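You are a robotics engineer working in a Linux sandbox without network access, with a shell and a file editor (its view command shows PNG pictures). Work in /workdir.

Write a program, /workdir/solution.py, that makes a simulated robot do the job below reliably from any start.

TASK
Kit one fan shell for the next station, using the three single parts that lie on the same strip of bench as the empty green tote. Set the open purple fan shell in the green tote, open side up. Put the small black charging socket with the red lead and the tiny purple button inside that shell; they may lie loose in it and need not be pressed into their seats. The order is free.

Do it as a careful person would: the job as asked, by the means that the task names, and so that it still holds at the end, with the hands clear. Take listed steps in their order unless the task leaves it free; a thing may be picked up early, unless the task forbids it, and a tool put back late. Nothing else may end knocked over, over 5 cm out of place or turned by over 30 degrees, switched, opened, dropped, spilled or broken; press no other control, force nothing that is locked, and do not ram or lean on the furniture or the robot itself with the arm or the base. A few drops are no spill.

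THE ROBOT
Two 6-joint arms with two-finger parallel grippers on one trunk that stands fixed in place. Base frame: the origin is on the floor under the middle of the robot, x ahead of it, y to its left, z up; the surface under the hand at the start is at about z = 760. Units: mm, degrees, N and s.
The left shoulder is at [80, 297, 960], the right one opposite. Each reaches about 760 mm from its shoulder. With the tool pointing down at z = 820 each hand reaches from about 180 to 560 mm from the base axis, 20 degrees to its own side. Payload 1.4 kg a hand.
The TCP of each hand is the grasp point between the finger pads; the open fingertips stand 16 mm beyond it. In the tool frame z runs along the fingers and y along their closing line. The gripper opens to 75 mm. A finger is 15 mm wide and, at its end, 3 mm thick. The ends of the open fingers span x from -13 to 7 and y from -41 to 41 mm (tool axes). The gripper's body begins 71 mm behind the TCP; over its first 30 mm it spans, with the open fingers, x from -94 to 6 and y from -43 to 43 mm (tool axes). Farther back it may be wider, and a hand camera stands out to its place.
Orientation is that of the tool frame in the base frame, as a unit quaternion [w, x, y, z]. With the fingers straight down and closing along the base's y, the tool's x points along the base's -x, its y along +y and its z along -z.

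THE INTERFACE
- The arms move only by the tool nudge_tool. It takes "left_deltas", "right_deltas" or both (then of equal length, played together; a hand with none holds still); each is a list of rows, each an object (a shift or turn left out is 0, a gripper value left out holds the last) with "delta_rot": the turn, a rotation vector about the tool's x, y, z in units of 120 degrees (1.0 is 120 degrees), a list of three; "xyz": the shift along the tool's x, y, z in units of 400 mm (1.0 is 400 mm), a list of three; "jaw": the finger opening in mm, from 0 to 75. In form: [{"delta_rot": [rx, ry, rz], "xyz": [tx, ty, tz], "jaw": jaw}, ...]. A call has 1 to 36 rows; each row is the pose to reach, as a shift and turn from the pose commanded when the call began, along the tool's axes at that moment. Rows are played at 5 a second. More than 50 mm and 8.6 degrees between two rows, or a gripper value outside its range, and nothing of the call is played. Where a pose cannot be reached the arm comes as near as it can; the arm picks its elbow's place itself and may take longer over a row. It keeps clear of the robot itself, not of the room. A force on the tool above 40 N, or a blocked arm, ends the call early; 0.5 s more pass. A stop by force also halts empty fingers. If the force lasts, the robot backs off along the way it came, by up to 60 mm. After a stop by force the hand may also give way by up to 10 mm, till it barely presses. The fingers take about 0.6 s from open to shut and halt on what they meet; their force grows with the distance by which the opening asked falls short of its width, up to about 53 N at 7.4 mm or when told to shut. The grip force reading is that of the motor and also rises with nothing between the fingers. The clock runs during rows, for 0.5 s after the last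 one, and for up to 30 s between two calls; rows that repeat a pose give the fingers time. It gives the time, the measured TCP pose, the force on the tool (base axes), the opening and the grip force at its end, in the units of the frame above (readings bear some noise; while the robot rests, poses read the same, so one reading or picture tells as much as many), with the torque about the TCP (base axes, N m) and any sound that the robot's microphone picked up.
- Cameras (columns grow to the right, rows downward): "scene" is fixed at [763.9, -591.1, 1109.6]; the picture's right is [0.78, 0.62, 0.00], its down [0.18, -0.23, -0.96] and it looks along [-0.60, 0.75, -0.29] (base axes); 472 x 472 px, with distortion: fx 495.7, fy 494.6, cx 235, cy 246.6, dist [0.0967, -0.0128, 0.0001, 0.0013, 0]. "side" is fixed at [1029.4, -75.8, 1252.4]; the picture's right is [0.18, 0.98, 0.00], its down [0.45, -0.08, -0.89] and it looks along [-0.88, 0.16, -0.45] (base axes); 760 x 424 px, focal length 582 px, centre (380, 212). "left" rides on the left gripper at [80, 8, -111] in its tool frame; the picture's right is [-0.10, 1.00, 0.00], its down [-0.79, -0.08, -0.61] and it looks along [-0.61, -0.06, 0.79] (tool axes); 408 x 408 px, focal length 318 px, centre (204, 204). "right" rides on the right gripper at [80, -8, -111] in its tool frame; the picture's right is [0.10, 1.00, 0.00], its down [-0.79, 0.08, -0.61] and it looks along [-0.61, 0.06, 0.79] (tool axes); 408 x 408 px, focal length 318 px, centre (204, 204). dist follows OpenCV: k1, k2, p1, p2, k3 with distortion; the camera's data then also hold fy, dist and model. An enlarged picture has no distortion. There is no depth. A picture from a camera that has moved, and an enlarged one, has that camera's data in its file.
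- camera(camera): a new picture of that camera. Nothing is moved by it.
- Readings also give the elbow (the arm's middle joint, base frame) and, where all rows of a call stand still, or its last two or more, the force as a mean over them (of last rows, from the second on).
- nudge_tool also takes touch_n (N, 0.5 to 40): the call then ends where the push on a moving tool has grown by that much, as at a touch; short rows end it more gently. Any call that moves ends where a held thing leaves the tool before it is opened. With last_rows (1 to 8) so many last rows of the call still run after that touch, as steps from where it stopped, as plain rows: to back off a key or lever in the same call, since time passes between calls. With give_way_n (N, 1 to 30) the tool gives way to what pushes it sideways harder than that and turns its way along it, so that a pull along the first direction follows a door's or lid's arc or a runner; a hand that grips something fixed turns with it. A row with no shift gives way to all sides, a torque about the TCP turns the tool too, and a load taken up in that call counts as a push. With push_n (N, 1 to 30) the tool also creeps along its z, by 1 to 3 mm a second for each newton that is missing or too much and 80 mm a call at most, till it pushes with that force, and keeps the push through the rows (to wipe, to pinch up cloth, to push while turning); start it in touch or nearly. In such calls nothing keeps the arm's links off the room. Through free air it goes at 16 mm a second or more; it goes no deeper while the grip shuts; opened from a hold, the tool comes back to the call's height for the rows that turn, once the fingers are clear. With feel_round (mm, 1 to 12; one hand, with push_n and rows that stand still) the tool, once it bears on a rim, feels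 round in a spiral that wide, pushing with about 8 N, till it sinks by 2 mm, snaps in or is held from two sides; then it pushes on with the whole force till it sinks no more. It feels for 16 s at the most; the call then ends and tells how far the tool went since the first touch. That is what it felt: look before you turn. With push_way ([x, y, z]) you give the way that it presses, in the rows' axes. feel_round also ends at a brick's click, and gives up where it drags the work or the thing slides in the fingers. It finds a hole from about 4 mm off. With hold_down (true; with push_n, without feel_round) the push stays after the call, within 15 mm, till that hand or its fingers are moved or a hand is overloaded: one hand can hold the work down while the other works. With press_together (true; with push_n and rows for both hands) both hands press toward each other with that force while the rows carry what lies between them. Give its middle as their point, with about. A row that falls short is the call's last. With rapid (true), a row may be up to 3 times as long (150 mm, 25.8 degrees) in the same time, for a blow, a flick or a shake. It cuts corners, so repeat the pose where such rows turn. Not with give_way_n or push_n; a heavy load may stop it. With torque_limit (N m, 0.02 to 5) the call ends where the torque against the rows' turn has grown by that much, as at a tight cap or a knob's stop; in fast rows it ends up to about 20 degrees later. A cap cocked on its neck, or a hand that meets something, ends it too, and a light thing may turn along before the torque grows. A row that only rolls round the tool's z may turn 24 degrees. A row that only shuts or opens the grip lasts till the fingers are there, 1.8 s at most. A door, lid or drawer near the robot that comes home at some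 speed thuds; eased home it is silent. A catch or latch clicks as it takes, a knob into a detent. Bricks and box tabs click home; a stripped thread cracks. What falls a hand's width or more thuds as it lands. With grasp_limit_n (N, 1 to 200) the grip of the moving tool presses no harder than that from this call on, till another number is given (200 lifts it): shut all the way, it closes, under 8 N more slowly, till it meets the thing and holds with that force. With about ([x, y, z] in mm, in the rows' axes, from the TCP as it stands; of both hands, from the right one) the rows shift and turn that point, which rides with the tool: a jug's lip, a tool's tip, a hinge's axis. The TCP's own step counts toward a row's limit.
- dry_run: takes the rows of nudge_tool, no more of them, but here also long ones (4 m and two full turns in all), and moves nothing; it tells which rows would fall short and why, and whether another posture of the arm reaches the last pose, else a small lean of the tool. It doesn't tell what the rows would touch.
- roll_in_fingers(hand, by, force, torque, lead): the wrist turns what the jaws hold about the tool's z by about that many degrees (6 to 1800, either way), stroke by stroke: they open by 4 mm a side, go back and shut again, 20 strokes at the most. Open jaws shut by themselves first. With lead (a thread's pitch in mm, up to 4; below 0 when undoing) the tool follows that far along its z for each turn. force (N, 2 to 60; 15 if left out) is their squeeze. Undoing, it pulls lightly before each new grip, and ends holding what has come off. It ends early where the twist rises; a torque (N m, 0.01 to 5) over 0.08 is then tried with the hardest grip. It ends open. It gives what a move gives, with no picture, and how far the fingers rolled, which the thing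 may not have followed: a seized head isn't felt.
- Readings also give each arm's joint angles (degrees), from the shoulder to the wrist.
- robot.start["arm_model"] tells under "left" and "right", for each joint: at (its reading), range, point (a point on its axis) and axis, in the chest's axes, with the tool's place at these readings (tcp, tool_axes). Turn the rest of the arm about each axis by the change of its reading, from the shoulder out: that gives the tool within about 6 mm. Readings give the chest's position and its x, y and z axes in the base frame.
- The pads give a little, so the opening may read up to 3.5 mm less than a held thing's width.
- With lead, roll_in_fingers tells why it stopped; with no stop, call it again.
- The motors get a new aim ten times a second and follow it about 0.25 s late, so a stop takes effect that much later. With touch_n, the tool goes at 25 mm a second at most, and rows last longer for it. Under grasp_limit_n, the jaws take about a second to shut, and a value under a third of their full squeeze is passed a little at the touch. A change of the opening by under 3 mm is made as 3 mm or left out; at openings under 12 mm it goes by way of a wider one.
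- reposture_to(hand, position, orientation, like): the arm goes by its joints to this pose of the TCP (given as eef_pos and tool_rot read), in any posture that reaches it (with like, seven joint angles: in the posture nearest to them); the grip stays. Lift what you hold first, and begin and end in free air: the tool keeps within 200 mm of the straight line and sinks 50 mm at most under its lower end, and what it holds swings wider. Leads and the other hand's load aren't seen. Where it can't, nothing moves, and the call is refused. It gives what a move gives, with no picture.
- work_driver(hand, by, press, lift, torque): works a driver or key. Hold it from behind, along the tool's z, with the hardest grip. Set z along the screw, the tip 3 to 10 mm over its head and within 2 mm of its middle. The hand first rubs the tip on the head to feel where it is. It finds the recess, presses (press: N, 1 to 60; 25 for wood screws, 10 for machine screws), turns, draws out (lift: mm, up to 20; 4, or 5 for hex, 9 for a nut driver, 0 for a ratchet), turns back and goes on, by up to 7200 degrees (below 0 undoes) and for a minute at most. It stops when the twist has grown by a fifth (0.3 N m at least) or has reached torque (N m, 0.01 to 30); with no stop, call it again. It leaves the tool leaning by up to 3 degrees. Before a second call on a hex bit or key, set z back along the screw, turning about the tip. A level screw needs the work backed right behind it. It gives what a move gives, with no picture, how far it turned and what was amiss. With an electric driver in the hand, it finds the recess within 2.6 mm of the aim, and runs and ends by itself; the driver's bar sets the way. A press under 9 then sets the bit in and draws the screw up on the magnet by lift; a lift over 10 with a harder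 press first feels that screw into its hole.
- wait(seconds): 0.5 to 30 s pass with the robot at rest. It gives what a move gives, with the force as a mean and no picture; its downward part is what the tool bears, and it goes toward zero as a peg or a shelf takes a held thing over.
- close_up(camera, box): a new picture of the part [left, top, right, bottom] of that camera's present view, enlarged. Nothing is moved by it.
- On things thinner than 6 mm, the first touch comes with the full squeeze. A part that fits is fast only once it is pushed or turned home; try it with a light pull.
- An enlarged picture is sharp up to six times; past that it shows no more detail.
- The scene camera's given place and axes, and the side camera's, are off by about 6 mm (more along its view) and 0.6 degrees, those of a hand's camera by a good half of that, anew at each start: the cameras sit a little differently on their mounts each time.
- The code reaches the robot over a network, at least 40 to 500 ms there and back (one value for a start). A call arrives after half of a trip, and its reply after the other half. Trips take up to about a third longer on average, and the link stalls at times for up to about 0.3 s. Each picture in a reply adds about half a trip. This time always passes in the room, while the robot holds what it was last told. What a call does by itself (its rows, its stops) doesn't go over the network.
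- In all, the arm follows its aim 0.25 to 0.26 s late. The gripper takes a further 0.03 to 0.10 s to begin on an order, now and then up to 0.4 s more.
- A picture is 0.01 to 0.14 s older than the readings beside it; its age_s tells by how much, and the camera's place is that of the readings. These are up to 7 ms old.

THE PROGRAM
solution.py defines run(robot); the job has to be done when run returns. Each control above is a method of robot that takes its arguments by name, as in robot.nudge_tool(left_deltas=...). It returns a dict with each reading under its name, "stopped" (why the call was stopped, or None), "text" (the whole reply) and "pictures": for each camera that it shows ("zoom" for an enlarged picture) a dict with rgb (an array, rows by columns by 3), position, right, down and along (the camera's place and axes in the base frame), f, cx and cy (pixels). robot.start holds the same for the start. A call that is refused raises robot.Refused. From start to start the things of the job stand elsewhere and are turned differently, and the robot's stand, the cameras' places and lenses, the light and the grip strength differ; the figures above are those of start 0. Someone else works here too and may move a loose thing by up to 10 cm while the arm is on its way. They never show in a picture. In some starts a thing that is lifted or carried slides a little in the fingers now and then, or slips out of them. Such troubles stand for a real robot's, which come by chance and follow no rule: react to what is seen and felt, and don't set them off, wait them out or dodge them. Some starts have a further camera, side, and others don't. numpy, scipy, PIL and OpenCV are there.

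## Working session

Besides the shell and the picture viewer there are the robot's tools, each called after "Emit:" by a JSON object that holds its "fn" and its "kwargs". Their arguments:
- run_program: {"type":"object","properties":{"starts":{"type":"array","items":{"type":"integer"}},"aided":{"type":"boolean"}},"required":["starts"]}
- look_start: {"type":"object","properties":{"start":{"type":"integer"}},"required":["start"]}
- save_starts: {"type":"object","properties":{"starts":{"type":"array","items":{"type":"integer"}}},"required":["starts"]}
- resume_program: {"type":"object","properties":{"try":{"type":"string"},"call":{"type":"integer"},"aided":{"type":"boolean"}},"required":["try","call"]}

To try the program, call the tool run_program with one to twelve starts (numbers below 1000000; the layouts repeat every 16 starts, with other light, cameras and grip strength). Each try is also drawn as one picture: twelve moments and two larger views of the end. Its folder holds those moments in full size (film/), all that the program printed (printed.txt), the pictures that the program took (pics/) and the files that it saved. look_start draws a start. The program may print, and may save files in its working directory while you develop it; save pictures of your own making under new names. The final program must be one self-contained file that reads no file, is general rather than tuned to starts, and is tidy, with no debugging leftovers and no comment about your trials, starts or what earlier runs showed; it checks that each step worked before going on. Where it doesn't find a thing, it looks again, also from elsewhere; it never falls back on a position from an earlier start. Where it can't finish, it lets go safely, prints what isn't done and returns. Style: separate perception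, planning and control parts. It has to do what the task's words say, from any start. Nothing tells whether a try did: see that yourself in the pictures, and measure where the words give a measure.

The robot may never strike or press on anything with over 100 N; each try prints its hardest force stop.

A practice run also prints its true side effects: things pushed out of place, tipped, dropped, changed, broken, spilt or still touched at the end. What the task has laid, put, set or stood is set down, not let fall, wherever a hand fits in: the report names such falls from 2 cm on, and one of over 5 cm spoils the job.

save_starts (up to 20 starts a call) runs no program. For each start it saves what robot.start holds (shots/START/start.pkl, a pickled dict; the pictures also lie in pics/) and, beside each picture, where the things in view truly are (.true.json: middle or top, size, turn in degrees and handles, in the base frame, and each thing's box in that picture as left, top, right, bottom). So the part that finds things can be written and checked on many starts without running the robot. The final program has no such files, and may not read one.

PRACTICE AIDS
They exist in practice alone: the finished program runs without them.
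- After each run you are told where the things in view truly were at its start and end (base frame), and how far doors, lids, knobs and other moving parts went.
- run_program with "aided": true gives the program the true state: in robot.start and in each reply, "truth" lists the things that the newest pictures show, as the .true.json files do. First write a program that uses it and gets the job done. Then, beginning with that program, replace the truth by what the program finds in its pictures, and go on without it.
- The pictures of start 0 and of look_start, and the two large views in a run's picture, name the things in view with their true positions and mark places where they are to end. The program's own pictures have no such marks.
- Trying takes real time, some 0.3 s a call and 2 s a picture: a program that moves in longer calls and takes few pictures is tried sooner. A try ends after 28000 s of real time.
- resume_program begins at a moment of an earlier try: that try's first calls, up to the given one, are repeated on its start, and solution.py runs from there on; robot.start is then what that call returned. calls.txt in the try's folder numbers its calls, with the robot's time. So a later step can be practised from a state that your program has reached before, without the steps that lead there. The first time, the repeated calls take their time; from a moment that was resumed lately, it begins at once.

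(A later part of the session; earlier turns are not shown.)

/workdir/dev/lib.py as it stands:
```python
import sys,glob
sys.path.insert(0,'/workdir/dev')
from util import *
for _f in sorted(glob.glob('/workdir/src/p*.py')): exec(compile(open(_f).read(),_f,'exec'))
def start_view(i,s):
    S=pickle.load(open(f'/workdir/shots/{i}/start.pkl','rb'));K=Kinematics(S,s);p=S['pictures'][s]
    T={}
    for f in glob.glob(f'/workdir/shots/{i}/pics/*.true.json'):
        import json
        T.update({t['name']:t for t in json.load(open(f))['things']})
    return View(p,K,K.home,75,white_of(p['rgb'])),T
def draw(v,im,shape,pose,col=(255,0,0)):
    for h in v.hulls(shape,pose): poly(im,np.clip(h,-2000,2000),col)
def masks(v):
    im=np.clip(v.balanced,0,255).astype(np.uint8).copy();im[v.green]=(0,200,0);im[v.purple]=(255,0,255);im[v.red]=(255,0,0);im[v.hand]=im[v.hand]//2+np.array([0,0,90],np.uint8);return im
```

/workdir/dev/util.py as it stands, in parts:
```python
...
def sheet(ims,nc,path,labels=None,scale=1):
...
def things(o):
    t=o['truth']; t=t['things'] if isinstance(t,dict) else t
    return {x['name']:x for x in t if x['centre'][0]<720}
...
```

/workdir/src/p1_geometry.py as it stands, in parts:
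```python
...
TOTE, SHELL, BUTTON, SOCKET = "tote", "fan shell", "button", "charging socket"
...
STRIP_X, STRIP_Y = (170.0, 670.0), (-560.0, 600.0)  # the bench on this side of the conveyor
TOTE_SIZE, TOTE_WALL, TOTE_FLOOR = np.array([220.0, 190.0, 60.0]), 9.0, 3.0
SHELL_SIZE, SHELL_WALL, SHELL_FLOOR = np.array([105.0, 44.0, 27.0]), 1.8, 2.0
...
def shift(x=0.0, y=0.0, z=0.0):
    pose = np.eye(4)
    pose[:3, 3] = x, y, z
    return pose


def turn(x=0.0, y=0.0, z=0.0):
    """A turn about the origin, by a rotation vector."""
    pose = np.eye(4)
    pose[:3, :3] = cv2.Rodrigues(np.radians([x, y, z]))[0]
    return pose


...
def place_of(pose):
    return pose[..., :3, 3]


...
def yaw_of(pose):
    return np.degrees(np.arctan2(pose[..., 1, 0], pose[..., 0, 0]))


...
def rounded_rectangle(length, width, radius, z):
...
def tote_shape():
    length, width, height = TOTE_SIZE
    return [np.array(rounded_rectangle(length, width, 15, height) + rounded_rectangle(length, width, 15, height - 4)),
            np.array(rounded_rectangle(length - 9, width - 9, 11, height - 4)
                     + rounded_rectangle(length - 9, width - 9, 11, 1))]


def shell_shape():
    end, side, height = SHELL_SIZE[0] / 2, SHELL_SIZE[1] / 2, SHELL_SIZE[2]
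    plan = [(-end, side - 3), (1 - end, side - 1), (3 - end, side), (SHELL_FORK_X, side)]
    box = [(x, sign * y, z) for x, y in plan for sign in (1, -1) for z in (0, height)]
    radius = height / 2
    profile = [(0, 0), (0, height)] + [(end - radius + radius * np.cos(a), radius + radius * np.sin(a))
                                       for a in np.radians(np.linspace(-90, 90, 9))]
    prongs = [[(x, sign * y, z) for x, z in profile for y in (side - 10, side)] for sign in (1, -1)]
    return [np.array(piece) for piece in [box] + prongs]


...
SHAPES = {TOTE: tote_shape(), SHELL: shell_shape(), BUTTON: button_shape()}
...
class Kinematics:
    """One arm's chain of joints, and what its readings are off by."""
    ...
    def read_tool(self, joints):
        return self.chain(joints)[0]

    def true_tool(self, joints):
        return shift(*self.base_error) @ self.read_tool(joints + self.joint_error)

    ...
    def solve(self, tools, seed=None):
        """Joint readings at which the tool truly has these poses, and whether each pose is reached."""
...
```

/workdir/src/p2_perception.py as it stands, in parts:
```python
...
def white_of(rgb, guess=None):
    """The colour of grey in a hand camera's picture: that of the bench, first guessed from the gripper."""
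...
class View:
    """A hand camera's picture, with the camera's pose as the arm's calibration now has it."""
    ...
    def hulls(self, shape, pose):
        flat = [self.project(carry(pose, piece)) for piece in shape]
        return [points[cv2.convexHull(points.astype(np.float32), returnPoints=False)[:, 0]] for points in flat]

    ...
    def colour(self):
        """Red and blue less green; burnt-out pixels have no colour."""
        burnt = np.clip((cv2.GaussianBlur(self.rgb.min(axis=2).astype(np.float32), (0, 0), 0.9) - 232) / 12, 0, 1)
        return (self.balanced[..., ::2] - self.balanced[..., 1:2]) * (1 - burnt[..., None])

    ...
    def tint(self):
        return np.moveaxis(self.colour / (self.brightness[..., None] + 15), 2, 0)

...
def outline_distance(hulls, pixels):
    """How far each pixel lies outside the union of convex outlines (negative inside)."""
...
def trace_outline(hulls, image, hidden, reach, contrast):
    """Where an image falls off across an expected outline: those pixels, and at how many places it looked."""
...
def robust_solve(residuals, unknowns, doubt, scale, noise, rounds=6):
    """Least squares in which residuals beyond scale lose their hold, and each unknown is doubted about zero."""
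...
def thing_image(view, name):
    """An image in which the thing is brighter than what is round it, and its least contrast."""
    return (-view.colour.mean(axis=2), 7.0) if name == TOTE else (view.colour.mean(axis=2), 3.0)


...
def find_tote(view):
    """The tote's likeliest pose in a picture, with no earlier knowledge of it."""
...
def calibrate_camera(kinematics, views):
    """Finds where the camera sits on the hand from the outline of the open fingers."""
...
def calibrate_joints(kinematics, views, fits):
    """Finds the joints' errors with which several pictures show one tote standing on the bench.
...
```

```bash
cd /workdir; python3 - <<'E'
p='src/p1_geometry.py';s=open(p).read()
s=s.replace("np.array([220.0, 190.0, 60.0]), 9.0, 3.0","np.array([228.0, 198.0, 60.0]), 10.0, 3.0")
open(p,'w').write(s)
E
cat > dev/t6.py <<'E'
from lib import *
def shp(g):
    a,b,r,h,d1,d2,r2,z0=g
    return [np.array(rounded_rectangle(a,b,r,60)+rounded_rectangle(a,b,r,60-h)),np.array(rounded_rectangle(a-d1,b-d1,r2,56)+rounded_rectangle(a-d2,b-d2,r2,z0))]
g0=np.array([228,198,15.5,4,9,14,11,1]);g=g0.copy()
for it in range(3):
  SHAPES[TOTE]=shp(g);ALL=[]
  for r in (0,5,18):
    L=pickle.load(open(f'runs/004_start{r}/log.pkl','rb'));S=L[0][5]
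    for s in ('left','right'):
        K=Kinematics(S,s);w=white_of(S['pictures'][s]['rgb'])
        def mk(i):
            p=L[i][5]['pictures'][s];return View(p,K,np.array(L[i-1][5][s+'_joint angles'])[K.JOINTS],75,white_of(p['rgb'],w))
        I=[i for i,l in enumerate(L) if l[1]=='pic' and l[2]==s]
        calibrate_camera(K,[mk(i) for i in I[:3]])
        V=[mk(k) for k in I[:14]];F=[find_tote(v) for v in V];V=[v for v,f in zip(V,F) if f];F=[f for f in F if f]
        tote,ag=calibrate_joints(K,V,F);tt=things(S)['passed tote']
        q=K.solve(shift(400,K.points[0,1],800)@turn(y=180))[0]
        if it==2:print('  ',len(V),K.joint_error.round(1),K.base_error.round(1),place_of(K.true_tool(q)-K.read_tool(q)).round(1),(place_of(tote)-tt['centre'])[:2].round(1),round((yaw_of(tote)-tt['yaw']+90)%180-90,1),round(ag,2))
        for v in V: ALL.append((v,tote,trace_outline(v.hulls(SHAPES[TOTE],tote),thing_image(v,TOTE)[0],v.hand,6,7)[0]))
        for v in V:
            for k in('balanced','colour','tint','brightness'): v.__dict__.pop(k,None)
  f=lambda x:np.concatenate([outline_distance(v.hulls(shp(g0+x),t),e) for v,t,e in ALL])
  x=robust_solve(f,g-g0,[3]*8,1.5,3);g=g0+x;print(g.round(1),np.percentile(abs(f(x)),[50,90]).round(2))
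E
python3 dev/t6.py
```

```text
[228.9 198.   16.2   3.9  10.1  14.6   6.8   0.5] [0.75 2.56]
[229.3 198.1  16.    2.9   9.7  15.3   5.7   0.1] [0.78 2.56]
   14 [ 0.  -0.1  0.1 -0.4 -2.   1.6] [-1.   7.  -1.3] [-0.   0.  -1.7] [-4.1  1. ] -0.0 0.66
   14 [-0.   0.4  0.  -1.   2.3  2.1] [-3.4  6.1  2.9] [-0.6  0.7  0. ] [1.8 2.4] 0.1 0.76
   14 [ 0.  -0.9 -1.3  2.5  0.  -2.8] [  1.6  -2.1 -18.7] [ 1.7 -0.  -7.6] [ 11.3 -22.1] -2.6 0.31
   14 [-0.2  0.2  1.9 -1.3 -0.1 -4.6] [ 7.1  4.5 10.1] [-1.4  0.6  2.3] [3.7 4. ] 0.1 0.78
   14 [-0.  -0.4  0.5  5.7 -0.4  2.3] [25.8  3.1 -7.1] [-0.4  0.4 -3.1] [ 2.4 -0.2] 0.1 0.52
   14 [ 0.   1.  -0.7 -2.9  1.   0.1] [-14.1   2.7   5.5] [-0.6  0.  -0.8] [-0.1  3.6] 0.1 0.78
[229.6 198.2  16.    2.2   9.5  16.3   5.3  -0.6] [0.79 2.56]
```

```bash
cd /workdir; python3 - <<'E'
p='src/p1_geometry.py';s=open(p).read()
s=s.replace("np.array([228.0, 198.0, 60.0]), 10.0, 3.0","np.array([229.0, 198.0, 60.0]), 11.0, 3.0")
a=s.index("    return [np.array(rounded_rectangle(length, width, 15");b=s.index("def shell_shape")
s=s[:a]+'''    lip = rounded_rectangle(length, width, 16, height) + rounded_rectangle(length, width, 16, height - 3.5)
    body = rounded_rectangle(length - 10, width - 10, 9, height - 3) + rounded_rectangle(length - 14, width - 14, 8, 0)
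    return [np.array(lip), np.array(body)]


'''+s[b:]
open(p,'w').write(s)
E
cat > dev/t4.py <<'E'
from lib import *
ims=[]
r,s=5,'left'
L=pickle.load(open(f'runs/004_start{r}/log.pkl','rb'));S=L[0][5]
K=Kinematics(S,s);w=white_of(S['pictures'][s]['rgb'])
def mk(i):
    p=L[i][5]['pictures'][s];return View(p,K,np.array(L[i-1][5][s+'_joint angles'])[K.JOINTS],75,white_of(p['rgb'],w))
I=[i for i,l in enumerate(L) if l[1]=='pic' and l[2]==s]
calibrate_camera(K,[mk(i) for i in I[:3]])
V=[mk(I[k]) for k in (1,3,6,9,12)];F=[find_tote(v) for v in V]
tote,ag=calibrate_joints(K,V,F)
for v,f in zip(V,F):
    im=np.clip(v.balanced,0,255).astype(np.uint8);draw(v,im,SHAPES[TOTE],tote);print(place_of(f.pose),yaw_of(f.pose),f.match,f.overlap,f.shown,v.white)
    for u in f.edges: cv2.circle(im,tuple(np.round(u).astype(int)),1,(0,0,255),-1)
    ims.append(im[:330])
sheet(ims,5,'view/a.png')
E
python3 dev/t4.py
```

```text
[ 479.20606058 -105.52769358  760.        ] 62.97884612129387 0.8047337278106509 0.9895799832765164 0.9336579847957913 [1.21111111 0.9673913  0.82165605]
[ 484.69904107 -109.91945895  760.        ] -117.22367954460923 0.9318181818181818 0.9819269414168937 0.9023372616587525 [1.20942408 0.96796339 0.82341651]
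[ 498.58199101 -113.89872189  760.        ] -116.29602232073712 0.7409326424870466 0.9465579957880917 0.9391103052940094 [1.20554914 0.96753247 0.8255814 ]
[ 504.28223605 -114.72878687  760.        ] -117.32352851918677 0.7554347826086957 0.9505848989719957 0.9372329219089667 [1.20689655 0.96631579 0.82641509]
[ 495.26707753 -108.61022452  760.        ] -117.51964857080952 0.8136645962732919 0.9715408430578709 0.8758610007134183 [1.203125   0.96537678 0.8308075 ]
```

View /workdir/view/a.png

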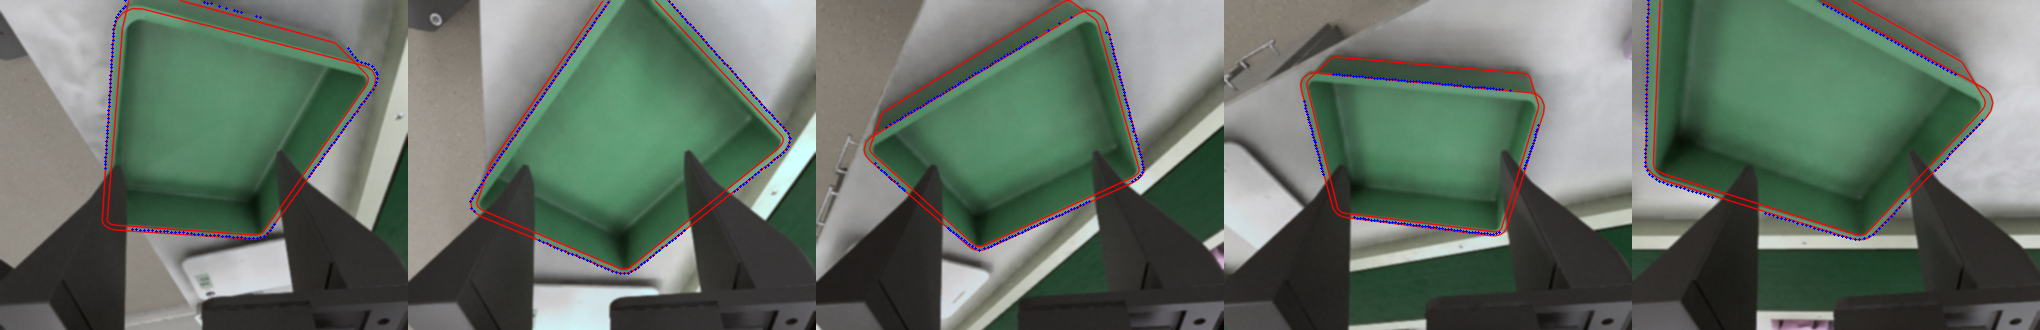

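```bash
cd /workdir; python3 - <<'E'
p='src/p2_perception.py';s=open(p).read()
s=s.replace("    return (-view.colour.mean(axis=2), 7.0) if name == TOTE else (view.colour.mean(axis=2), 3.0)","""    purpleness = view.tint.mean(axis=0)
    return (np.clip(-purpleness, 0, 0.22), 0.04) if name == TOTE else (np.clip(purpleness, -0.15, 0.10), 0.016)""")
open(p,'w').write(s)
E
sed -i 's/g0=np.array(\[228,198,15.5,4,9,14,11,1\])/g0=np.array([228,198,15.5,4,9,14,10,1])/; s/for it in range(3)/for it in range(1,3)/' dev/t6.py; python3 dev/t6.py
```

```text
Traceback (most recent call last):
  File "/workdir/dev/t6.py", line 24, in <module>
    x=robust_solve(f,g-g0,[3]*8,1.5,3);g=g0+x;print(g.round(1),np.percentile(abs(f(x)),[50,90]).round(2))
                                                               ~~~~~~~~~~~~~^^^^^^^^^^^^^^^^^^^
IndexError: index -1 is out of bounds for axis 0 with size 0
```

```bash
cd /workdir && ls . src dev runs && cat src/p1_geometry.py
```

```text
.:
dev
pics
runs
shots
solution.py
src
start0
view

dev:
base.py
errfit.py
errfit2.py
kin.py
lib.py
mont.py
t1.py
t2.py
t3.py
t4.py
t5.py
t6.py
util.py

runs:
002_start0
003_start0
004_start0
004_start18
004_start5
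005_start0

src:
p1_geometry.py
p2_perception.py
"""Kit one fan shell: the shell goes into the green tote, the button and the socket into the shell.

Each arm first calibrates itself against the tote and its own fingers. Every part is then found with
the hand camera, measured again on the way down, gripped, set down and checked in a new picture.
Lengths are in mm and angles in degrees; a pose is a 4 x 4 matrix in the base frame.
"""
import itertools
from dataclasses import dataclass
from functools import cached_property

import cv2
import numpy as np
from scipy import ndimage
from scipy.spatial import cKDTree
from scipy.spatial.transform import Rotation

# ======================================================================================================
# Geometry: poses, the shapes of the things and the arm's kinematics
# ======================================================================================================

TOTE, SHELL, BUTTON, SOCKET = "tote", "fan shell", "button", "charging socket"

BENCH_Z = 760.0
STRIP_X, STRIP_Y = (170.0, 670.0), (-560.0, 600.0)  # the bench on this side of the conveyor
TOTE_SIZE, TOTE_WALL, TOTE_FLOOR = np.array([229.0, 198.0, 60.0]), 11.0, 3.0
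SHELL_SIZE, SHELL_WALL, SHELL_FLOOR = np.array([105.0, 44.0, 27.0]), 1.8, 2.0
SHELL_FITTINGS_X, SHELL_FORK_X = 16.0, 30.0  # the shell's x runs from its closed end to its fork
TIP_Z = 15.0  # the fingertips, along the tool's z
JAW_OPEN = 75.0


def shift(x=0.0, y=0.0, z=0.0):
    pose = np.eye(4)
    pose[:3, 3] = x, y, z
    return pose


def turn(x=0.0, y=0.0, z=0.0):
    """A turn about the origin, by a rotation vector."""
    pose = np.eye(4)
    pose[:3, :3] = cv2.Rodrigues(np.radians([x, y, z]))[0]
    return pose


def flat_pose(x, y, z, yaw):
    return shift(x, y, z) @ turn(z=yaw)


def inverse(pose):
    return np.linalg.inv(pose)


def carry(pose, points):
    """Points of a body in the frame that its pose (or a stack of poses) is given in."""
    return np.asarray(points) @ np.swapaxes(pose[..., :3, :3], -1, -2) + pose[..., None, :3, 3]


def place_of(pose):
    return pose[..., :3, 3]


def tip_of(tool):
    return tool[..., :3, 3] + TIP_Z * tool[..., :3, 2]


def yaw_of(pose):
    return np.degrees(np.arctan2(pose[..., 1, 0], pose[..., 0, 0]))


def difference(a, b):
    """Distance and angle between two poses."""
    cosine = (np.einsum("...ij,...ij->...", a[..., :3, :3], b[..., :3, :3]) - 1) / 2
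    return np.linalg.norm(place_of(a) - place_of(b), axis=-1), np.degrees(np.arccos(np.clip(cosine, -1, 1)))


def slid(pose, x, y, yaw):
    """The pose after sliding and turning on the spot."""
    moved = turn(z=yaw) @ pose
    moved[:3, 3] = place_of(pose) + (x, y, 0.0)
    return moved


def rounded_rectangle(length, width, radius, z):
    corners = []
    for quarter, (sx, sy) in enumerate([(1, 1), (-1, 1), (-1, -1), (1, -1)]):
        for angle in np.radians(90 * quarter + np.linspace(0, 90, 5)):
            corners.append((sx * (length / 2 - radius) + radius * np.cos(angle),
                            sy * (width / 2 - radius) + radius * np.sin(angle), z))
    return corners


# A shape is a list of convex pieces, each given by its corners. The origin is the middle of its underside.

def tote_shape():
    length, width, height = TOTE_SIZE
    lip = rounded_rectangle(length, width, 16, height) + rounded_rectangle(length, width, 16, height - 3.5)
    body = rounded_rectangle(length - 10, width - 10, 9, height - 3) + rounded_rectangle(length - 14, width - 14, 8, 0)
    return [np.array(lip), np.array(body)]


def shell_shape():
    end, side, height = SHELL_SIZE[0] / 2, SHELL_SIZE[1] / 2, SHELL_SIZE[2]
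    plan = [(-end, side - 3), (1 - end, side - 1), (3 - end, side), (SHELL_FORK_X, side)]
    box = [(x, sign * y, z) for x, y in plan for sign in (1, -1) for z in (0, height)]
    radius = height / 2
    profile = [(0, 0), (0, height)] + [(end - radius + radius * np.cos(a), radius + radius * np.sin(a))
                                       for a in np.radians(np.linspace(-90, 90, 9))]
    prongs = [[(x, sign * y, z) for x, z in profile for y in (side - 10, side)] for sign in (1, -1)]
    return [np.array(piece) for piece in [box] + prongs]


def button_shape():
    plan = [(5.5, -4.5), (-5.5, -4.5)] + [(5.5 * np.cos(a), 5.5 * np.sin(a) - 1)
                                          for a in np.radians(np.linspace(0, 180, 7))]
    return [np.array([(x, y, z) for x, y in plan for z in (0, 5)])]


# A finger's sections: height above its tip, from x, to x, inner and outer face (beyond half the opening).
FINGER_SECTIONS = np.array([(0, -5.3, 6, 0.3, 2.7), (27.4, -30, 6.6, 0.7, 7.2), (51, -49, 6.5, 2, 19),
                            (62, -64, 6.5, 2.5, 25), (71, -96, 6.5, 3, 30), (86, -96, 6.5, 3, 30)])


def finger_section(height, jaw, sign):
    """The corners of a finger's section, in the tool frame."""
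    x0, x1, y0, y1 = (np.interp(height, FINGER_SECTIONS[:, 0], column) for column in FINGER_SECTIONS.T[1:])
    return [(x, sign * (jaw / 2 + y), TIP_Z - height) for x, y in [(x0, y0), (x1, y0), (x1, y1), (x0, y1)]]


def finger_shape(jaw):
    return [np.array(finger_section(low, jaw, sign) + finger_section(high, jaw, sign))
            for sign in (1, -1) for low, high in itertools.pairwise(FINGER_SECTIONS[:, 0])]


SHAPES = {TOTE: tote_shape(), SHELL: shell_shape(), BUTTON: button_shape()}
PALM = np.array(list(itertools.product((-96, 6.5), (-50, 50), (-64, -95))), float)
SOCKET_LEAD = np.array([(6, -0.5), (14, -3.3), (23, -6), (32, -8), (41, -8.8)])  # from the body's middle
SOCKET_PLUG = np.array([46.0, -9.0])


def walls_of(size, thickness, length=None):
    """The four walls of an open box as (lowest corner, highest corner); length puts the last wall earlier."""
    x, y, z = size[0] / 2, size[1] / 2, size[2]
    last = x - thickness if length is None else length
    return np.array([[(-x, -y, -50), (x, thickness - y, z)], [(-x, y - thickness, -50), (x, y, z)],
                     [(-x, -y, -50), (thickness - x, y, z)], [(last, -y, -50), (x, y, z)]])


TOTE_WALLS = walls_of(TOTE_SIZE, TOTE_WALL)
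SHELL_WALLS = walls_of(SHELL_SIZE, SHELL_WALL, SHELL_FITTINGS_X)


def lies_within(point, pose, size, margin=0.0):
    """Whether a point, seen from above, is inside the outline of an upright thing by that margin."""
    local = carry(inverse(pose), np.atleast_2d(point))
    return bool(np.all(np.abs(local[:, :2]) < size[:2] / 2 - margin))


def floor_at(point, tote):
    """The height of what a loose thing rests on there."""
    return BENCH_Z + TOTE_FLOOR * (tote is not None and lies_within(point, tote, TOTE_SIZE, TOTE_WALL / 2))


class Kinematics:
    """One arm's chain of joints, and what its readings are off by."""

    JOINTS = [0, 1, 3, 4, 5, 6]

    def __init__(self, start, side):
        model = start["arm_model"][side]
        origin, axes = np.array(start["chest position"]), np.array(start["chest axes"])
        self.home = np.array(model["at"])[self.JOINTS]
        self.lowest, self.highest = np.array(model["range"])[self.JOINTS].T
        self.points = np.array(model["point"])[self.JOINTS] @ axes + origin
        self.axes = np.array(model["axis"])[self.JOINTS] @ axes
        self.axes /= np.linalg.norm(self.axes, axis=1, keepdims=True)
        self.crosses = np.array([np.cross(np.eye(3), axis) for axis in self.axes])
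        self.home_tool = shift(*(np.array(model["tcp"]) @ axes + origin))
        self.home_tool[:3, :3] = Rotation.from_matrix((np.array(model["tool_axes"]) @ axes).T).as_matrix()
        self.joint_error = np.zeros(6)
        self.base_error = np.zeros(3)
        self.camera_error = np.zeros(3)

    def chain(self, joints):
        """The tool's pose and the Jacobian (per degree), for one set of joint angles or a stack."""
        angles = np.radians(joints - self.home)[..., None, None]
        steps = np.zeros(angles.shape[:-2] + (4, 4))
        turns = np.eye(3) + np.sin(angles) * self.crosses + (1 - np.cos(angles)) * (self.crosses @ self.crosses)
        steps[..., :3, :3] = turns
        steps[..., :3, 3] = self.points - np.einsum("...jab,jb->...ja", turns, self.points)
        steps[..., 3, 3] = 1
        for joint in range(1, 6):
            steps[..., joint, :, :] = steps[..., joint - 1, :, :] @ steps[..., joint, :, :]
        tool = steps[..., 5, :, :] @ self.home_tool
        axes = np.einsum("...jab,jb->...ja", steps[..., :3, :3], self.axes)
        points = np.einsum("...jab,jb->...ja", steps[..., :3, :3], self.points) + place_of(steps)
        sweep = np.radians(np.cross(axes, place_of(tool)[..., None, :] - points))
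        return tool, np.swapaxes(np.concatenate([sweep, axes], axis=-1), -1, -2)

    def read_tool(self, joints):
        return self.chain(joints)[0]

    def true_tool(self, joints):
        return shift(*self.base_error) @ self.read_tool(joints + self.joint_error)

    def bearing(self, point):
        """The direction from the arm's first axis to a point."""
        away = point - self.points[0]
        return np.degrees(np.arctan2(away[..., 1], away[..., 0]))

    def solve(self, tools, seed=None):
        """Joint readings at which the tool truly has these poses, and whether each pose is reached."""
        goal = shift(*-self.base_error) @ tools
        if seed is None:
            bearing, home_bearing = self.bearing(place_of(goal)), self.bearing(self.points[3])
            joints = np.zeros(bearing.shape + (6,)) + (0, 35, 75, 65, 90, 0)
            joints[..., 0] = self.home[0] + self.axes[0, 2] * (bearing - home_bearing)
            roll = (yaw_of(goal) - bearing) % 360 - 180
            joints[..., 5] = np.sign(self.axes[5, 2]) * roll
        else:
            joints = np.zeros(goal.shape[:-2] + (6,)) + seed
        for _ in range(11):
            joints = np.clip(joints, self.lowest + 1, self.highest - 1)
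            tool, jacobian = self.chain(joints + self.joint_error)
            twist = np.degrees(np.cross(tool[..., :3, :3], goal[..., :3, :3], axis=-2).sum(axis=-1) / 2)
            miss = np.concatenate([place_of(goal) - place_of(tool), twist], axis=-1)[..., None]
            transposed = np.swapaxes(jacobian, -1, -2)
            step = np.linalg.solve(transposed @ jacobian + 1e-3 * np.eye(6), transposed @ miss)[..., 0]
            reached = joints
            joints = joints + step / np.maximum(1, np.abs(step).max(axis=-1, keepdims=True) / 30)
        distance, angle = difference(tool, goal)
        return reached, (distance < 0.5) & (angle < 0.5)
```

```bash
cd /workdir && cat src/p2_perception.py
```

```text
# ======================================================================================================
# Perception
# ======================================================================================================

def white_of(rgb, guess=None):
    """The colour of grey in a hand camera's picture: that of the bench, first guessed from the gripper."""
    pixels = cv2.blur(rgb, (4, 4))[::4, ::4].astype(float) + 1
    if guess is None:
        guess = np.median(pixels[-8:, 30:-30].reshape(-1, 3), axis=0)
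    white = guess / guess.mean()
    pixels = pixels.reshape(-1, 3)
    bright = pixels[(pixels.mean(axis=1) > 125) & (pixels.max(axis=1) < 245)]
    colours = bright / bright.mean(axis=1, keepdims=True)
    for spread in (0.10, 0.05, 0.025):
        alike = np.abs(colours / white - 1).max(axis=1) < spread
        if alike.sum() > 0.06 * len(pixels):
            white = np.median(colours[alike], axis=0)
    return white


class View:
    """A hand camera's picture, with the camera's pose as the arm's calibration now has it."""

    def __init__(self, picture, kinematics, joints, jaw, white):
        self.rgb, self.kinematics, self.joints, self.jaw, self.white = picture["rgb"], kinematics, joints, jaw, white
        self.size = self.rgb.shape[:2]
        self.focal = np.array([picture["f"], picture.get("fy", picture["f"])])
        self.centre = np.array([picture["cx"], picture["cy"]]) - 0.5
        if picture.get("dist") is not None:
            matrix = np.array([[self.focal[0], 0, self.centre[0]], [0, self.focal[1], self.centre[1]], [0, 0, 1]])
            self.rgb = cv2.undistort(self.rgb, matrix, np.array(picture["dist"]))
        self.read_camera = shift(*picture["position"])
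        axes = np.column_stack([picture["right"], picture["down"], picture["along"]])
        self.read_camera[:3, :3] = Rotation.from_matrix(axes).as_matrix()
        self.mount = inverse(kinematics.read_tool(joints)) @ self.read_camera
        self.refresh()

    def refresh(self):
        self.tool = self.kinematics.true_tool(self.joints)
        self.camera = self.tool @ shift(*self.kinematics.camera_error) @ self.mount

    def project(self, points):
        local = (np.asarray(points) - place_of(self.camera)) @ self.camera[:3, :3]
        return self.centre + self.focal * local[..., :2] / np.maximum(local[..., 2:], 5.0)

    def on_plane(self, pixels, z):
        """Where the rays through these pixels meet a level plane."""
        flat = (np.asarray(pixels, float) - self.centre) / self.focal
        rays = np.concatenate([flat, np.ones_like(flat[..., :1])], axis=-1) @ self.camera[:3, :3].T
        return place_of(self.camera) + rays * (z - self.camera[2, 3]) / np.minimum(rays[..., 2:], -0.02)

    def pixels_per_mm(self, point):
        return self.focal[0] / max((point - place_of(self.camera)) @ self.camera[:3, 2], 30.0)

    def hulls(self, shape, pose):
        flat = [self.project(carry(pose, piece)) for piece in shape]
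        return [points[cv2.convexHull(points.astype(np.float32), returnPoints=False)[:, 0]] for points in flat]

    def silhouette(self, shape, pose):
        mask = np.zeros(self.size, np.uint8)
        for hull in self.hulls(shape, pose):
            cv2.fillConvexPoly(mask, np.round(hull * 4).astype(np.int32), 1, shift=2)
        return mask > 0

    def from_above(self, image, pose, half_size, resolution, outside=0.0):
        """An image resampled on the xy plane of a pose: columns run along its x, rows along its y."""
        x, y = (np.arange(-half, half + resolution / 2, resolution) for half in half_size)
        grid = np.stack(np.broadcast_arrays(x[None, :], y[:, None], 0.0), axis=-1)
        pixels = self.project(carry(pose, grid)).astype(np.float32)
        return cv2.remap(image.astype(np.float32), pixels, None, cv2.INTER_LINEAR, borderValue=outside)

    @cached_property
    def balanced(self):
        return cv2.GaussianBlur(self.rgb.astype(np.float32), (0, 0), 0.9) / self.white.astype(np.float32)

    @cached_property
    def brightness(self):
        return self.balanced.mean(axis=2)

    @cached_property
    def colour(self):
        """Red and blue less green; burnt-out pixels have no colour."""
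        burnt = np.clip((cv2.GaussianBlur(self.rgb.min(axis=2).astype(np.float32), (0, 0), 0.9) - 232) / 12, 0, 1)
        return (self.balanced[..., ::2] - self.balanced[..., 1:2]) * (1 - burnt[..., None])

    @cached_property
    def tint(self):
        return np.moveaxis(self.colour / (self.brightness[..., None] + 15), 2, 0)

    @cached_property
    def hand(self):
        """The pixels that the hand hides."""
        mask = self.silhouette(finger_shape(self.jaw) + [PALM], self.tool)
        return grown(mask, 1.6 * self.pixels_per_mm(tip_of(self.tool)))

    @cached_property
    def purple(self):
        red, blue = self.tint
        return (red + blue > 0.11) & (red > 0.005) & (blue > 0.05) & (blue > 0.6 * red) & ~self.hand

    @cached_property
    def green(self):
        red, blue = self.tint
        return (red < -0.13) & (blue < -0.09) & ~self.hand

    @cached_property
    def red(self):
        red, blue = self.tint
        return (red > 0.09) & (red > 2.5 * np.abs(blue)) & ~self.hand


def grown(mask, pixels):
    return cv2.distanceTransform((~mask).astype(np.uint8), cv2.DIST_L2, 5) <= pixels


def blobs(mask, gap=0.0):
    """The pixels (column, row) of each patch of a mask, the largest first; gaps this wide don't part them."""
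    labels = ndimage.label(grown(mask, gap / 2), np.ones((3, 3)))[0] * mask
    patches = [np.column_stack(where[::-1]) for where in ndimage.value_indices(labels, ignore_value=0).values()]
    return sorted(patches, key=len, reverse=True)


def on_strip(point):
    return STRIP_X[0] < point[0] < STRIP_X[1] and STRIP_Y[0] < point[1] < STRIP_Y[1]


def outward_normals(hull):
    edges = np.roll(hull, -1, axis=0) - hull
    lengths = np.linalg.norm(edges, axis=1) + 1e-9
    return np.column_stack([edges[:, 1], -edges[:, 0]]) / lengths[:, None], lengths


def outline_distance(hulls, pixels):
    """How far each pixel lies outside the union of convex outlines (negative inside)."""
    distances = []
    for hull in hulls:
        normals = outward_normals(hull)[0]
        distances.append((pixels @ normals.T - (hull * normals).sum(axis=1)).max(axis=1))
    return np.min(distances, axis=0)


def trace_outline(hulls, image, hidden, reach, contrast):
    """Where an image falls off across an expected outline: those pixels, and at how many places it looked."""
    spacing = max(2.0, cv2.arcLength(cv2.convexHull(np.clip(np.vstack(hulls), 0, len(image)).astype(np.float32)),
                                     True) / 220)
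    points, normals = [], []
    for hull in hulls:
        outward, lengths = outward_normals(hull)
        ends = np.cumsum(lengths)
        along = np.arange(0, ends[-1], spacing)
        edge = np.searchsorted(ends, along)
        share = 1 - (ends[edge] - along) / lengths[edge]
        points.append(hull[edge] + share[:, None] * (np.roll(hull, -1, axis=0) - hull)[edge])
        normals.append(outward[edge])
    points, normals = np.vstack(points), np.vstack(normals)
    outer = outline_distance(hulls, points + normals) > 0.3
    points, normals = points[outer], normals[outer]
    steps = np.arange(-np.ceil(reach) - 1.5, np.ceil(reach) + 1.6, 0.5)
    probes = (points[:, None] + steps[None, :, None] * normals[:, None]).astype(np.float32)
    values = cv2.remap(np.where(hidden, np.nan, image).astype(np.float32), probes, None, cv2.INTER_LINEAR,
                       borderValue=np.nan)
    falls = values[:, :-4] - values[:, 4:]
    seen = np.isfinite(falls[:, falls.shape[1] // 2])
    falls = np.nan_to_num(falls)
    best = 1 + np.argmax((falls * (1 - 0.4 * np.abs(steps[2:-2]) / steps[-1]))[:, 1:-1], axis=1)
    before, peak, after = (falls[np.arange(len(best)), best + k] for k in (-1, 0, 1))
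    offset = steps[best + 2] + 0.25 * np.clip((before - after) / np.minimum(before - 2 * peak + after, -1e-6), -1, 1)
    found = seen & (peak > contrast) & (np.minimum(before, after) > 0)
    return (points + offset[:, None] * normals)[found], int(seen.sum())


def robust_solve(residuals, unknowns, doubt, scale, noise, rounds=6):
    """Least squares in which residuals beyond scale lose their hold, and each unknown is doubted about zero."""
    unknowns, doubt = np.array(unknowns, float), np.asarray(doubt, float)
    for _ in range(rounds):
        now = residuals(unknowns)
        slopes = np.column_stack([(residuals(unknowns + step) - now) / 0.02 for step in 0.02 * np.eye(len(doubt))])
        weighted = slopes.T / (1 + (now / scale) ** 2) / noise ** 2
        change = np.linalg.solve(weighted @ slopes + np.diag(doubt ** -2), weighted @ now + unknowns / doubt ** 2)
        unknowns -= change
        if np.abs(change).max() < 0.03:
            break
    return unknowns


def thing_image(view, name):
    """An image in which the thing is brighter than what is round it, and its least contrast."""
    purpleness = view.tint.mean(axis=0)
    return (np.clip(-purpleness, 0, 0.22), 0.04) if name == TOTE else (np.clip(purpleness, -0.15, 0.10), 0.016)


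@dataclass
class Fit:
    pose: np.ndarray
    match: float  # the share of the visible outline that has an edge on it
    overlap: float  # of the expected silhouette and the thing's colour
    shown: float  # the share of the silhouette that is in view
    edges: np.ndarray

    @property
    def quality(self):
        return self.match + self.overlap


def fit_outline(view, name, pose_from, doubt, reaches, hidden):
    """Fits a thing's outline to the picture. pose_from maps the unknowns, each with its doubt, to a pose."""
    shape = SHAPES[name]
    image, contrast = thing_image(view, name)
    unknowns = np.zeros(len(doubt))
    scale = view.pixels_per_mm(place_of(pose_from(*unknowns)))
    tolerance = max(1.5, 0.35 * scale)
    for reach in reaches:
        reach = max(2.5, reach * scale)
        edges, _ = trace_outline(view.hulls(shape, pose_from(*unknowns)), image, hidden, reach, contrast)
        if len(edges) < 8:
            break
        unknowns = robust_solve(lambda trial: outline_distance(view.hulls(shape, pose_from(*trial)), edges),
                                unknowns, doubt, reach / 3, 2.0)
    pose = pose_from(*unknowns)
    hulls = view.hulls(shape, pose)
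    edges, looked = trace_outline(hulls, image, hidden, 3 * tolerance, contrast)
    match = np.sum(np.abs(outline_distance(hulls, edges)) < tolerance) / max(looked, 1)
    expected = view.silhouette(shape, pose) & ~hidden
    coloured = (view.green if name == TOTE else view.purple) & ~hidden & grown(expected, 6 * scale)
    area = cv2.contourArea(cv2.convexHull(np.vstack(hulls).astype(np.float32)))
    overlap = (expected & coloured).sum() / max((expected | coloured).sum(), 1)
    return Fit(pose, match, overlap, expected.sum() / area, edges)


def fit_resting(view, name, guess, reaches, hidden, doubt=(40, 40, 40)):
    return fit_outline(view, name, lambda x, y, yaw: slid(guess, x, y, yaw), doubt, reaches, hidden)


def find_tote(view):
    """The tote's likeliest pose in a picture, with no earlier knowledge of it."""
    resolution, half = 6.0, 27
    middle = shift(np.mean(STRIP_X), np.mean(STRIP_Y), BENCH_Z + 0.8 * TOTE_SIZE[2])
    extent = np.array([np.ptp(STRIP_X), np.ptp(STRIP_Y)]) / 2
    lighter_than_conveyor = view.brightness > 0.37 * np.percentile(view.brightness[~view.hand], 90)
    evidence = np.where(view.hand, 0, np.where(view.green, lighter_than_conveyor, -1.5))
    evidence = view.from_above(evidence, middle, extent, resolution)
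    best = (0.2 * TOTE_SIZE[0] * TOTE_SIZE[1] / resolution ** 2, None)
    for yaw in range(0, 180, 6):
        kernel = np.zeros((2 * half + 1, 2 * half + 1), np.float32)
        corners = cv2.boxPoints(((half, half), tuple(TOTE_SIZE[:2] / resolution), yaw))
        cv2.fillConvexPoly(kernel, np.round(corners * 16).astype(np.int32), 1.0, shift=4)
        _, score, _, cell = cv2.minMaxLoc(cv2.filter2D(evidence, -1, kernel, borderType=cv2.BORDER_CONSTANT))
        if score > best[0]:
            best = score, flat_pose(*(place_of(middle)[:2] - extent + resolution * np.array(cell)), BENCH_Z, yaw)
    if best[1] is None:
        return None
    fits = [fit_outline(view, TOTE, lambda x, y, z, *angles: best[1] @ shift(x, y, z) @ turn(*angles) @ turn(z=yaw),
                        (30, 30, 4, 2, 2, 20), (25, 10, 4), view.hand) for yaw in (0, 90)]
    fit = max(fits, key=lambda one: one.quality)
    rim = view.project(carry(fit.pose, [(0, 0, TOTE_SIZE[2])])[0])
    fit.pose = flat_pose(*view.on_plane(rim, BENCH_Z + TOTE_SIZE[2])[:2], BENCH_Z, yaw_of(fit.pose))
    return fit if fit.overlap > 0.7 and fit.match > 0.5 else None


def calibrate_camera(kinematics, views):
    """Finds where the camera sits on the hand from the outline of the open fingers."""
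    tips = [piece for piece in finger_shape(JAW_OPEN) if piece[:, 2].min() > TIP_Z - 55]

    def outlines(view, error):
        return view.hulls(tips, view.tool @ shift(*(kinematics.camera_error - error)))

    def edges_in(view, error, reach):
        below_tips = np.indices(view.size)[0] > view.project(tip_of(view.tool))[1] + 55
        return trace_outline(outlines(view, error), -np.log(view.brightness + 10), below_tips, reach, 0.15)[0]

    estimate = kinematics.camera_error
    for reach in (20, 8, 3):
        edges = [edges_in(view, estimate, reach) for view in views]
        estimate = robust_solve(lambda error: np.concatenate([outline_distance(outlines(view, error), found)
                                                              for view, found in zip(views, edges)]),
                                estimate, [3, 3, 3], reach / 5, 1.0)
    kinematics.camera_error = estimate


def calibrate_joints(kinematics, views, fits):
    """Finds the joints' errors with which several pictures show one tote standing on the bench.

    Gives the tote's pose, and the least share of a picture's edges that lie on its outline.
    """
    doubt = [0.4, 0.6, 0.8, 3.5, 2.5, 3.0] + [6, 6, 6] + [1e5] * 3  # the joints, the tool's place, the tote
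    kinematics.joint_error, kinematics.base_error = np.zeros(6), np.zeros(3)
    ahead = kinematics.solve(shift(400, kinematics.points[0, 1], BENCH_Z + 100) @ turn(y=180))[0]

    def apply(unknowns):
        kinematics.joint_error = unknowns[:6]
        swing = place_of(kinematics.read_tool(ahead + unknowns[:6]) - kinematics.read_tool(ahead))
        kinematics.base_error = unknowns[6:9] - swing
        for view in views:
            view.refresh()
        return flat_pose(unknowns[9], unknowns[10], BENCH_Z, unknowns[11])

    def distances(unknowns, edges):
        tote = apply(unknowns)
        return [outline_distance(view.hulls(SHAPES[TOTE], tote), found) for view, found in zip(views, edges)]

    def solve(unknowns, edges, scale):
        return robust_solve(lambda trial: np.concatenate(distances(trial, edges)), unknowns, doubt, scale, 4.0, 10)

    best, edges = max(fits, key=lambda fit: fit.shown).pose, [fit.edges for fit in fits]
    unknowns = min((solve(np.r_[np.zeros(9), place_of(best)[:2], yaw_of(best) + yaw], edges, 5.0) for yaw in (0, 90)),
                   key=lambda trial: np.minimum(np.abs(np.concatenate(distances(trial, edges))), 8).sum())
    for reach in (10, 6):
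        tote, edges = apply(unknowns), []
        for view in views:
            image, contrast = thing_image(view, TOTE)
            edges.append(trace_outline(view.hulls(SHAPES[TOTE], tote), image, view.hand, reach, contrast)[0])
        unknowns = solve(unknowns, edges, reach / 4)
    agreement = min(np.mean(np.abs(found) < 3) for found in distances(unknowns, [fit.edges for fit in fits]))
    return apply(unknowns), agreement


def hidden_at(view, point, tote):
    """The pixels that can't show a thing lying there: the hand, and the tote's walls in front of it."""
    if tote is None:
        return view.hand
    camera, target = carry(inverse(tote), [place_of(view.camera), point])
    walls = []
    for low, high in TOTE_WALLS:
        across = np.argmin(high - low)
        if (camera[across] < high[across] < target[across] + 3) or (camera[across] > low[across] > target[across] - 3):
            walls.append(np.array(list(itertools.product(*zip(np.r_[low[:2], 0], high)))))
    return view.hand | (grown(view.silhouette(walls, tote), 3 * view.pixels_per_mm(point)) & grown(view.green, 1))


def patches(view, mask, tote, height, gap):
    """The patches of a mask as things of that height on the strip: their points and their area."""
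    for pixels in blobs(mask, gap * view.pixels_per_mm(view.on_plane(np.array(view.size) / 3, BENCH_Z)))[:12]:
        middle = view.on_plane(pixels.mean(axis=0), BENCH_Z + height)
        if on_strip(middle):
            points = view.on_plane(pixels, floor_at(middle, tote) + height)
            yield points, len(pixels) / view.pixels_per_mm(middle) ** 2


def long_axis(points):
    (x, y), (length, width), yaw = cv2.minAreaRect(points[:, :2].astype(np.float32))
    return np.array([x, y, points[0, 2]]), yaw + 90 * (length < width)


def find_shell(view, tote):
    for points, area in patches(view, view.purple, tote, 0.6 * SHELL_SIZE[2], 4):
        if area < 900:
            continue
        middle, yaw = long_axis(points)
        hidden = hidden_at(view, middle, tote)
        guesses = [flat_pose(*middle[:2], floor_at(middle, tote), yaw + flip) for flip in (0, 180)]
        fit = max((fit_resting(view, SHELL, guess, (14, 5, 2), hidden) for guess in guesses),
                  key=lambda one: one.quality)
        if fit.overlap > 0.4:
            return fit
    return None


def find_button(view, tote, shell):
    """The button, where it lies outside the shell."""
    mask = view.purple
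    if shell is not None:
        mask = mask & ~grown(view.silhouette(SHAPES[SHELL], shell), 3 * view.pixels_per_mm(place_of(shell)))
    fits = []
    for points, area in patches(view, mask, tote, 3, 2):
        if not 30 < area < 260:
            continue
        middle = long_axis(points)[0]
        hidden = hidden_at(view, middle, tote)
        step = 45 if view.pixels_per_mm(middle) > 3 else 360
        fits += [fit_resting(view, BUTTON, flat_pose(*middle[:2], floor_at(middle, tote), yaw), (2.5, 1), hidden,
                             (5, 5, 40)) for yaw in range(0, 360, step)]
    return max((fit for fit in fits if fit.overlap > 0.3 and fit.match > 0.5 and fit.shown > 0.6),
               key=lambda one: one.quality, default=None)


def socket_pattern(half_size, resolution):
    """How dark the socket is from above: the black frame round its metal top, and its lead."""
    x, y = np.meshgrid(*(np.arange(-half, half + resolution / 2, resolution) for half in half_size))
    x = x + SOCKET_PLUG[0] / 2 - 3
    body = (x > -3) & (x < 6.3) & (np.abs(y) < 6.5) & ((x > 4) | (np.abs(y) > 4.7))
    lead = np.abs(y - np.interp(x, *SOCKET_LEAD.T, left=99, right=99)) < 1.5
    return cv2.GaussianBlur(np.maximum(body, 0.8 * lead).astype(np.float32), (0, 0), 0.8 / resolution), body


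def find_socket(view, tote):
    """The socket, as a dark pattern along a red lead. Its x runs towards the lead; it may lie either way up."""
    resolution, pattern_half, search_half = 0.5, np.array([29, 13]), np.array([56, 24])
    pattern, body = socket_pattern(pattern_half, resolution)
    best = None
    for points, area in itertools.islice(patches(view, view.red, tote, 3, 20), 3):
        middle = points.mean(axis=0) + (0, 0, 1)
        if not 5 < area < 400:
            continue
        hidden, width = hidden_at(view, middle, tote), int(9 * view.pixels_per_mm(middle)) | 1
        ground = cv2.morphologyEx(view.brightness, cv2.MORPH_CLOSE, np.ones((width, width)))
        dark = np.where(hidden, 0, 1 - view.brightness / (ground + 1)).astype(np.float32)

        def match(yaw, way_up):
            frame = flat_pose(*middle, yaw) @ turn(x=way_up)
            seen = view.from_above(dark, frame, search_half, resolution)
            _, score, _, (column, row) = cv2.minMaxLoc(cv2.matchTemplate(seen, pattern, cv2.TM_CCOEFF))
            under = seen[row:row + pattern.shape[0], column:column + pattern.shape[1]]
            x, y = resolution * np.array([column, row]) - search_half + pattern_half
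            return score, yaw, under, frame @ shift(x - SOCKET_PLUG[0] / 2 + 3, y)

        def best_match(yaws):
            return max((match(yaw, way_up) for yaw in yaws for way_up in (0, 180)), key=lambda found: found[0])

        _, _, under, pose = best_match(best_match(range(0, 360, 5))[1] + np.arange(-28, 29))
        likeness = np.corrcoef(under.ravel() + 1e-6 * pattern.ravel(), pattern.ravel())[0, 1]
        if likeness > 0.55 and under[body].mean() > 0.15 and (best is None or likeness > best.match):
            shown = 1 - view.from_above(hidden, pose @ shift(20, -4), (26, 8), 2, outside=1).mean()
            pose[2, 3] = floor_at(place_of(pose), tote)
            best = Fit(pose, likeness, under[body].mean(), shown, points)
    return best
```

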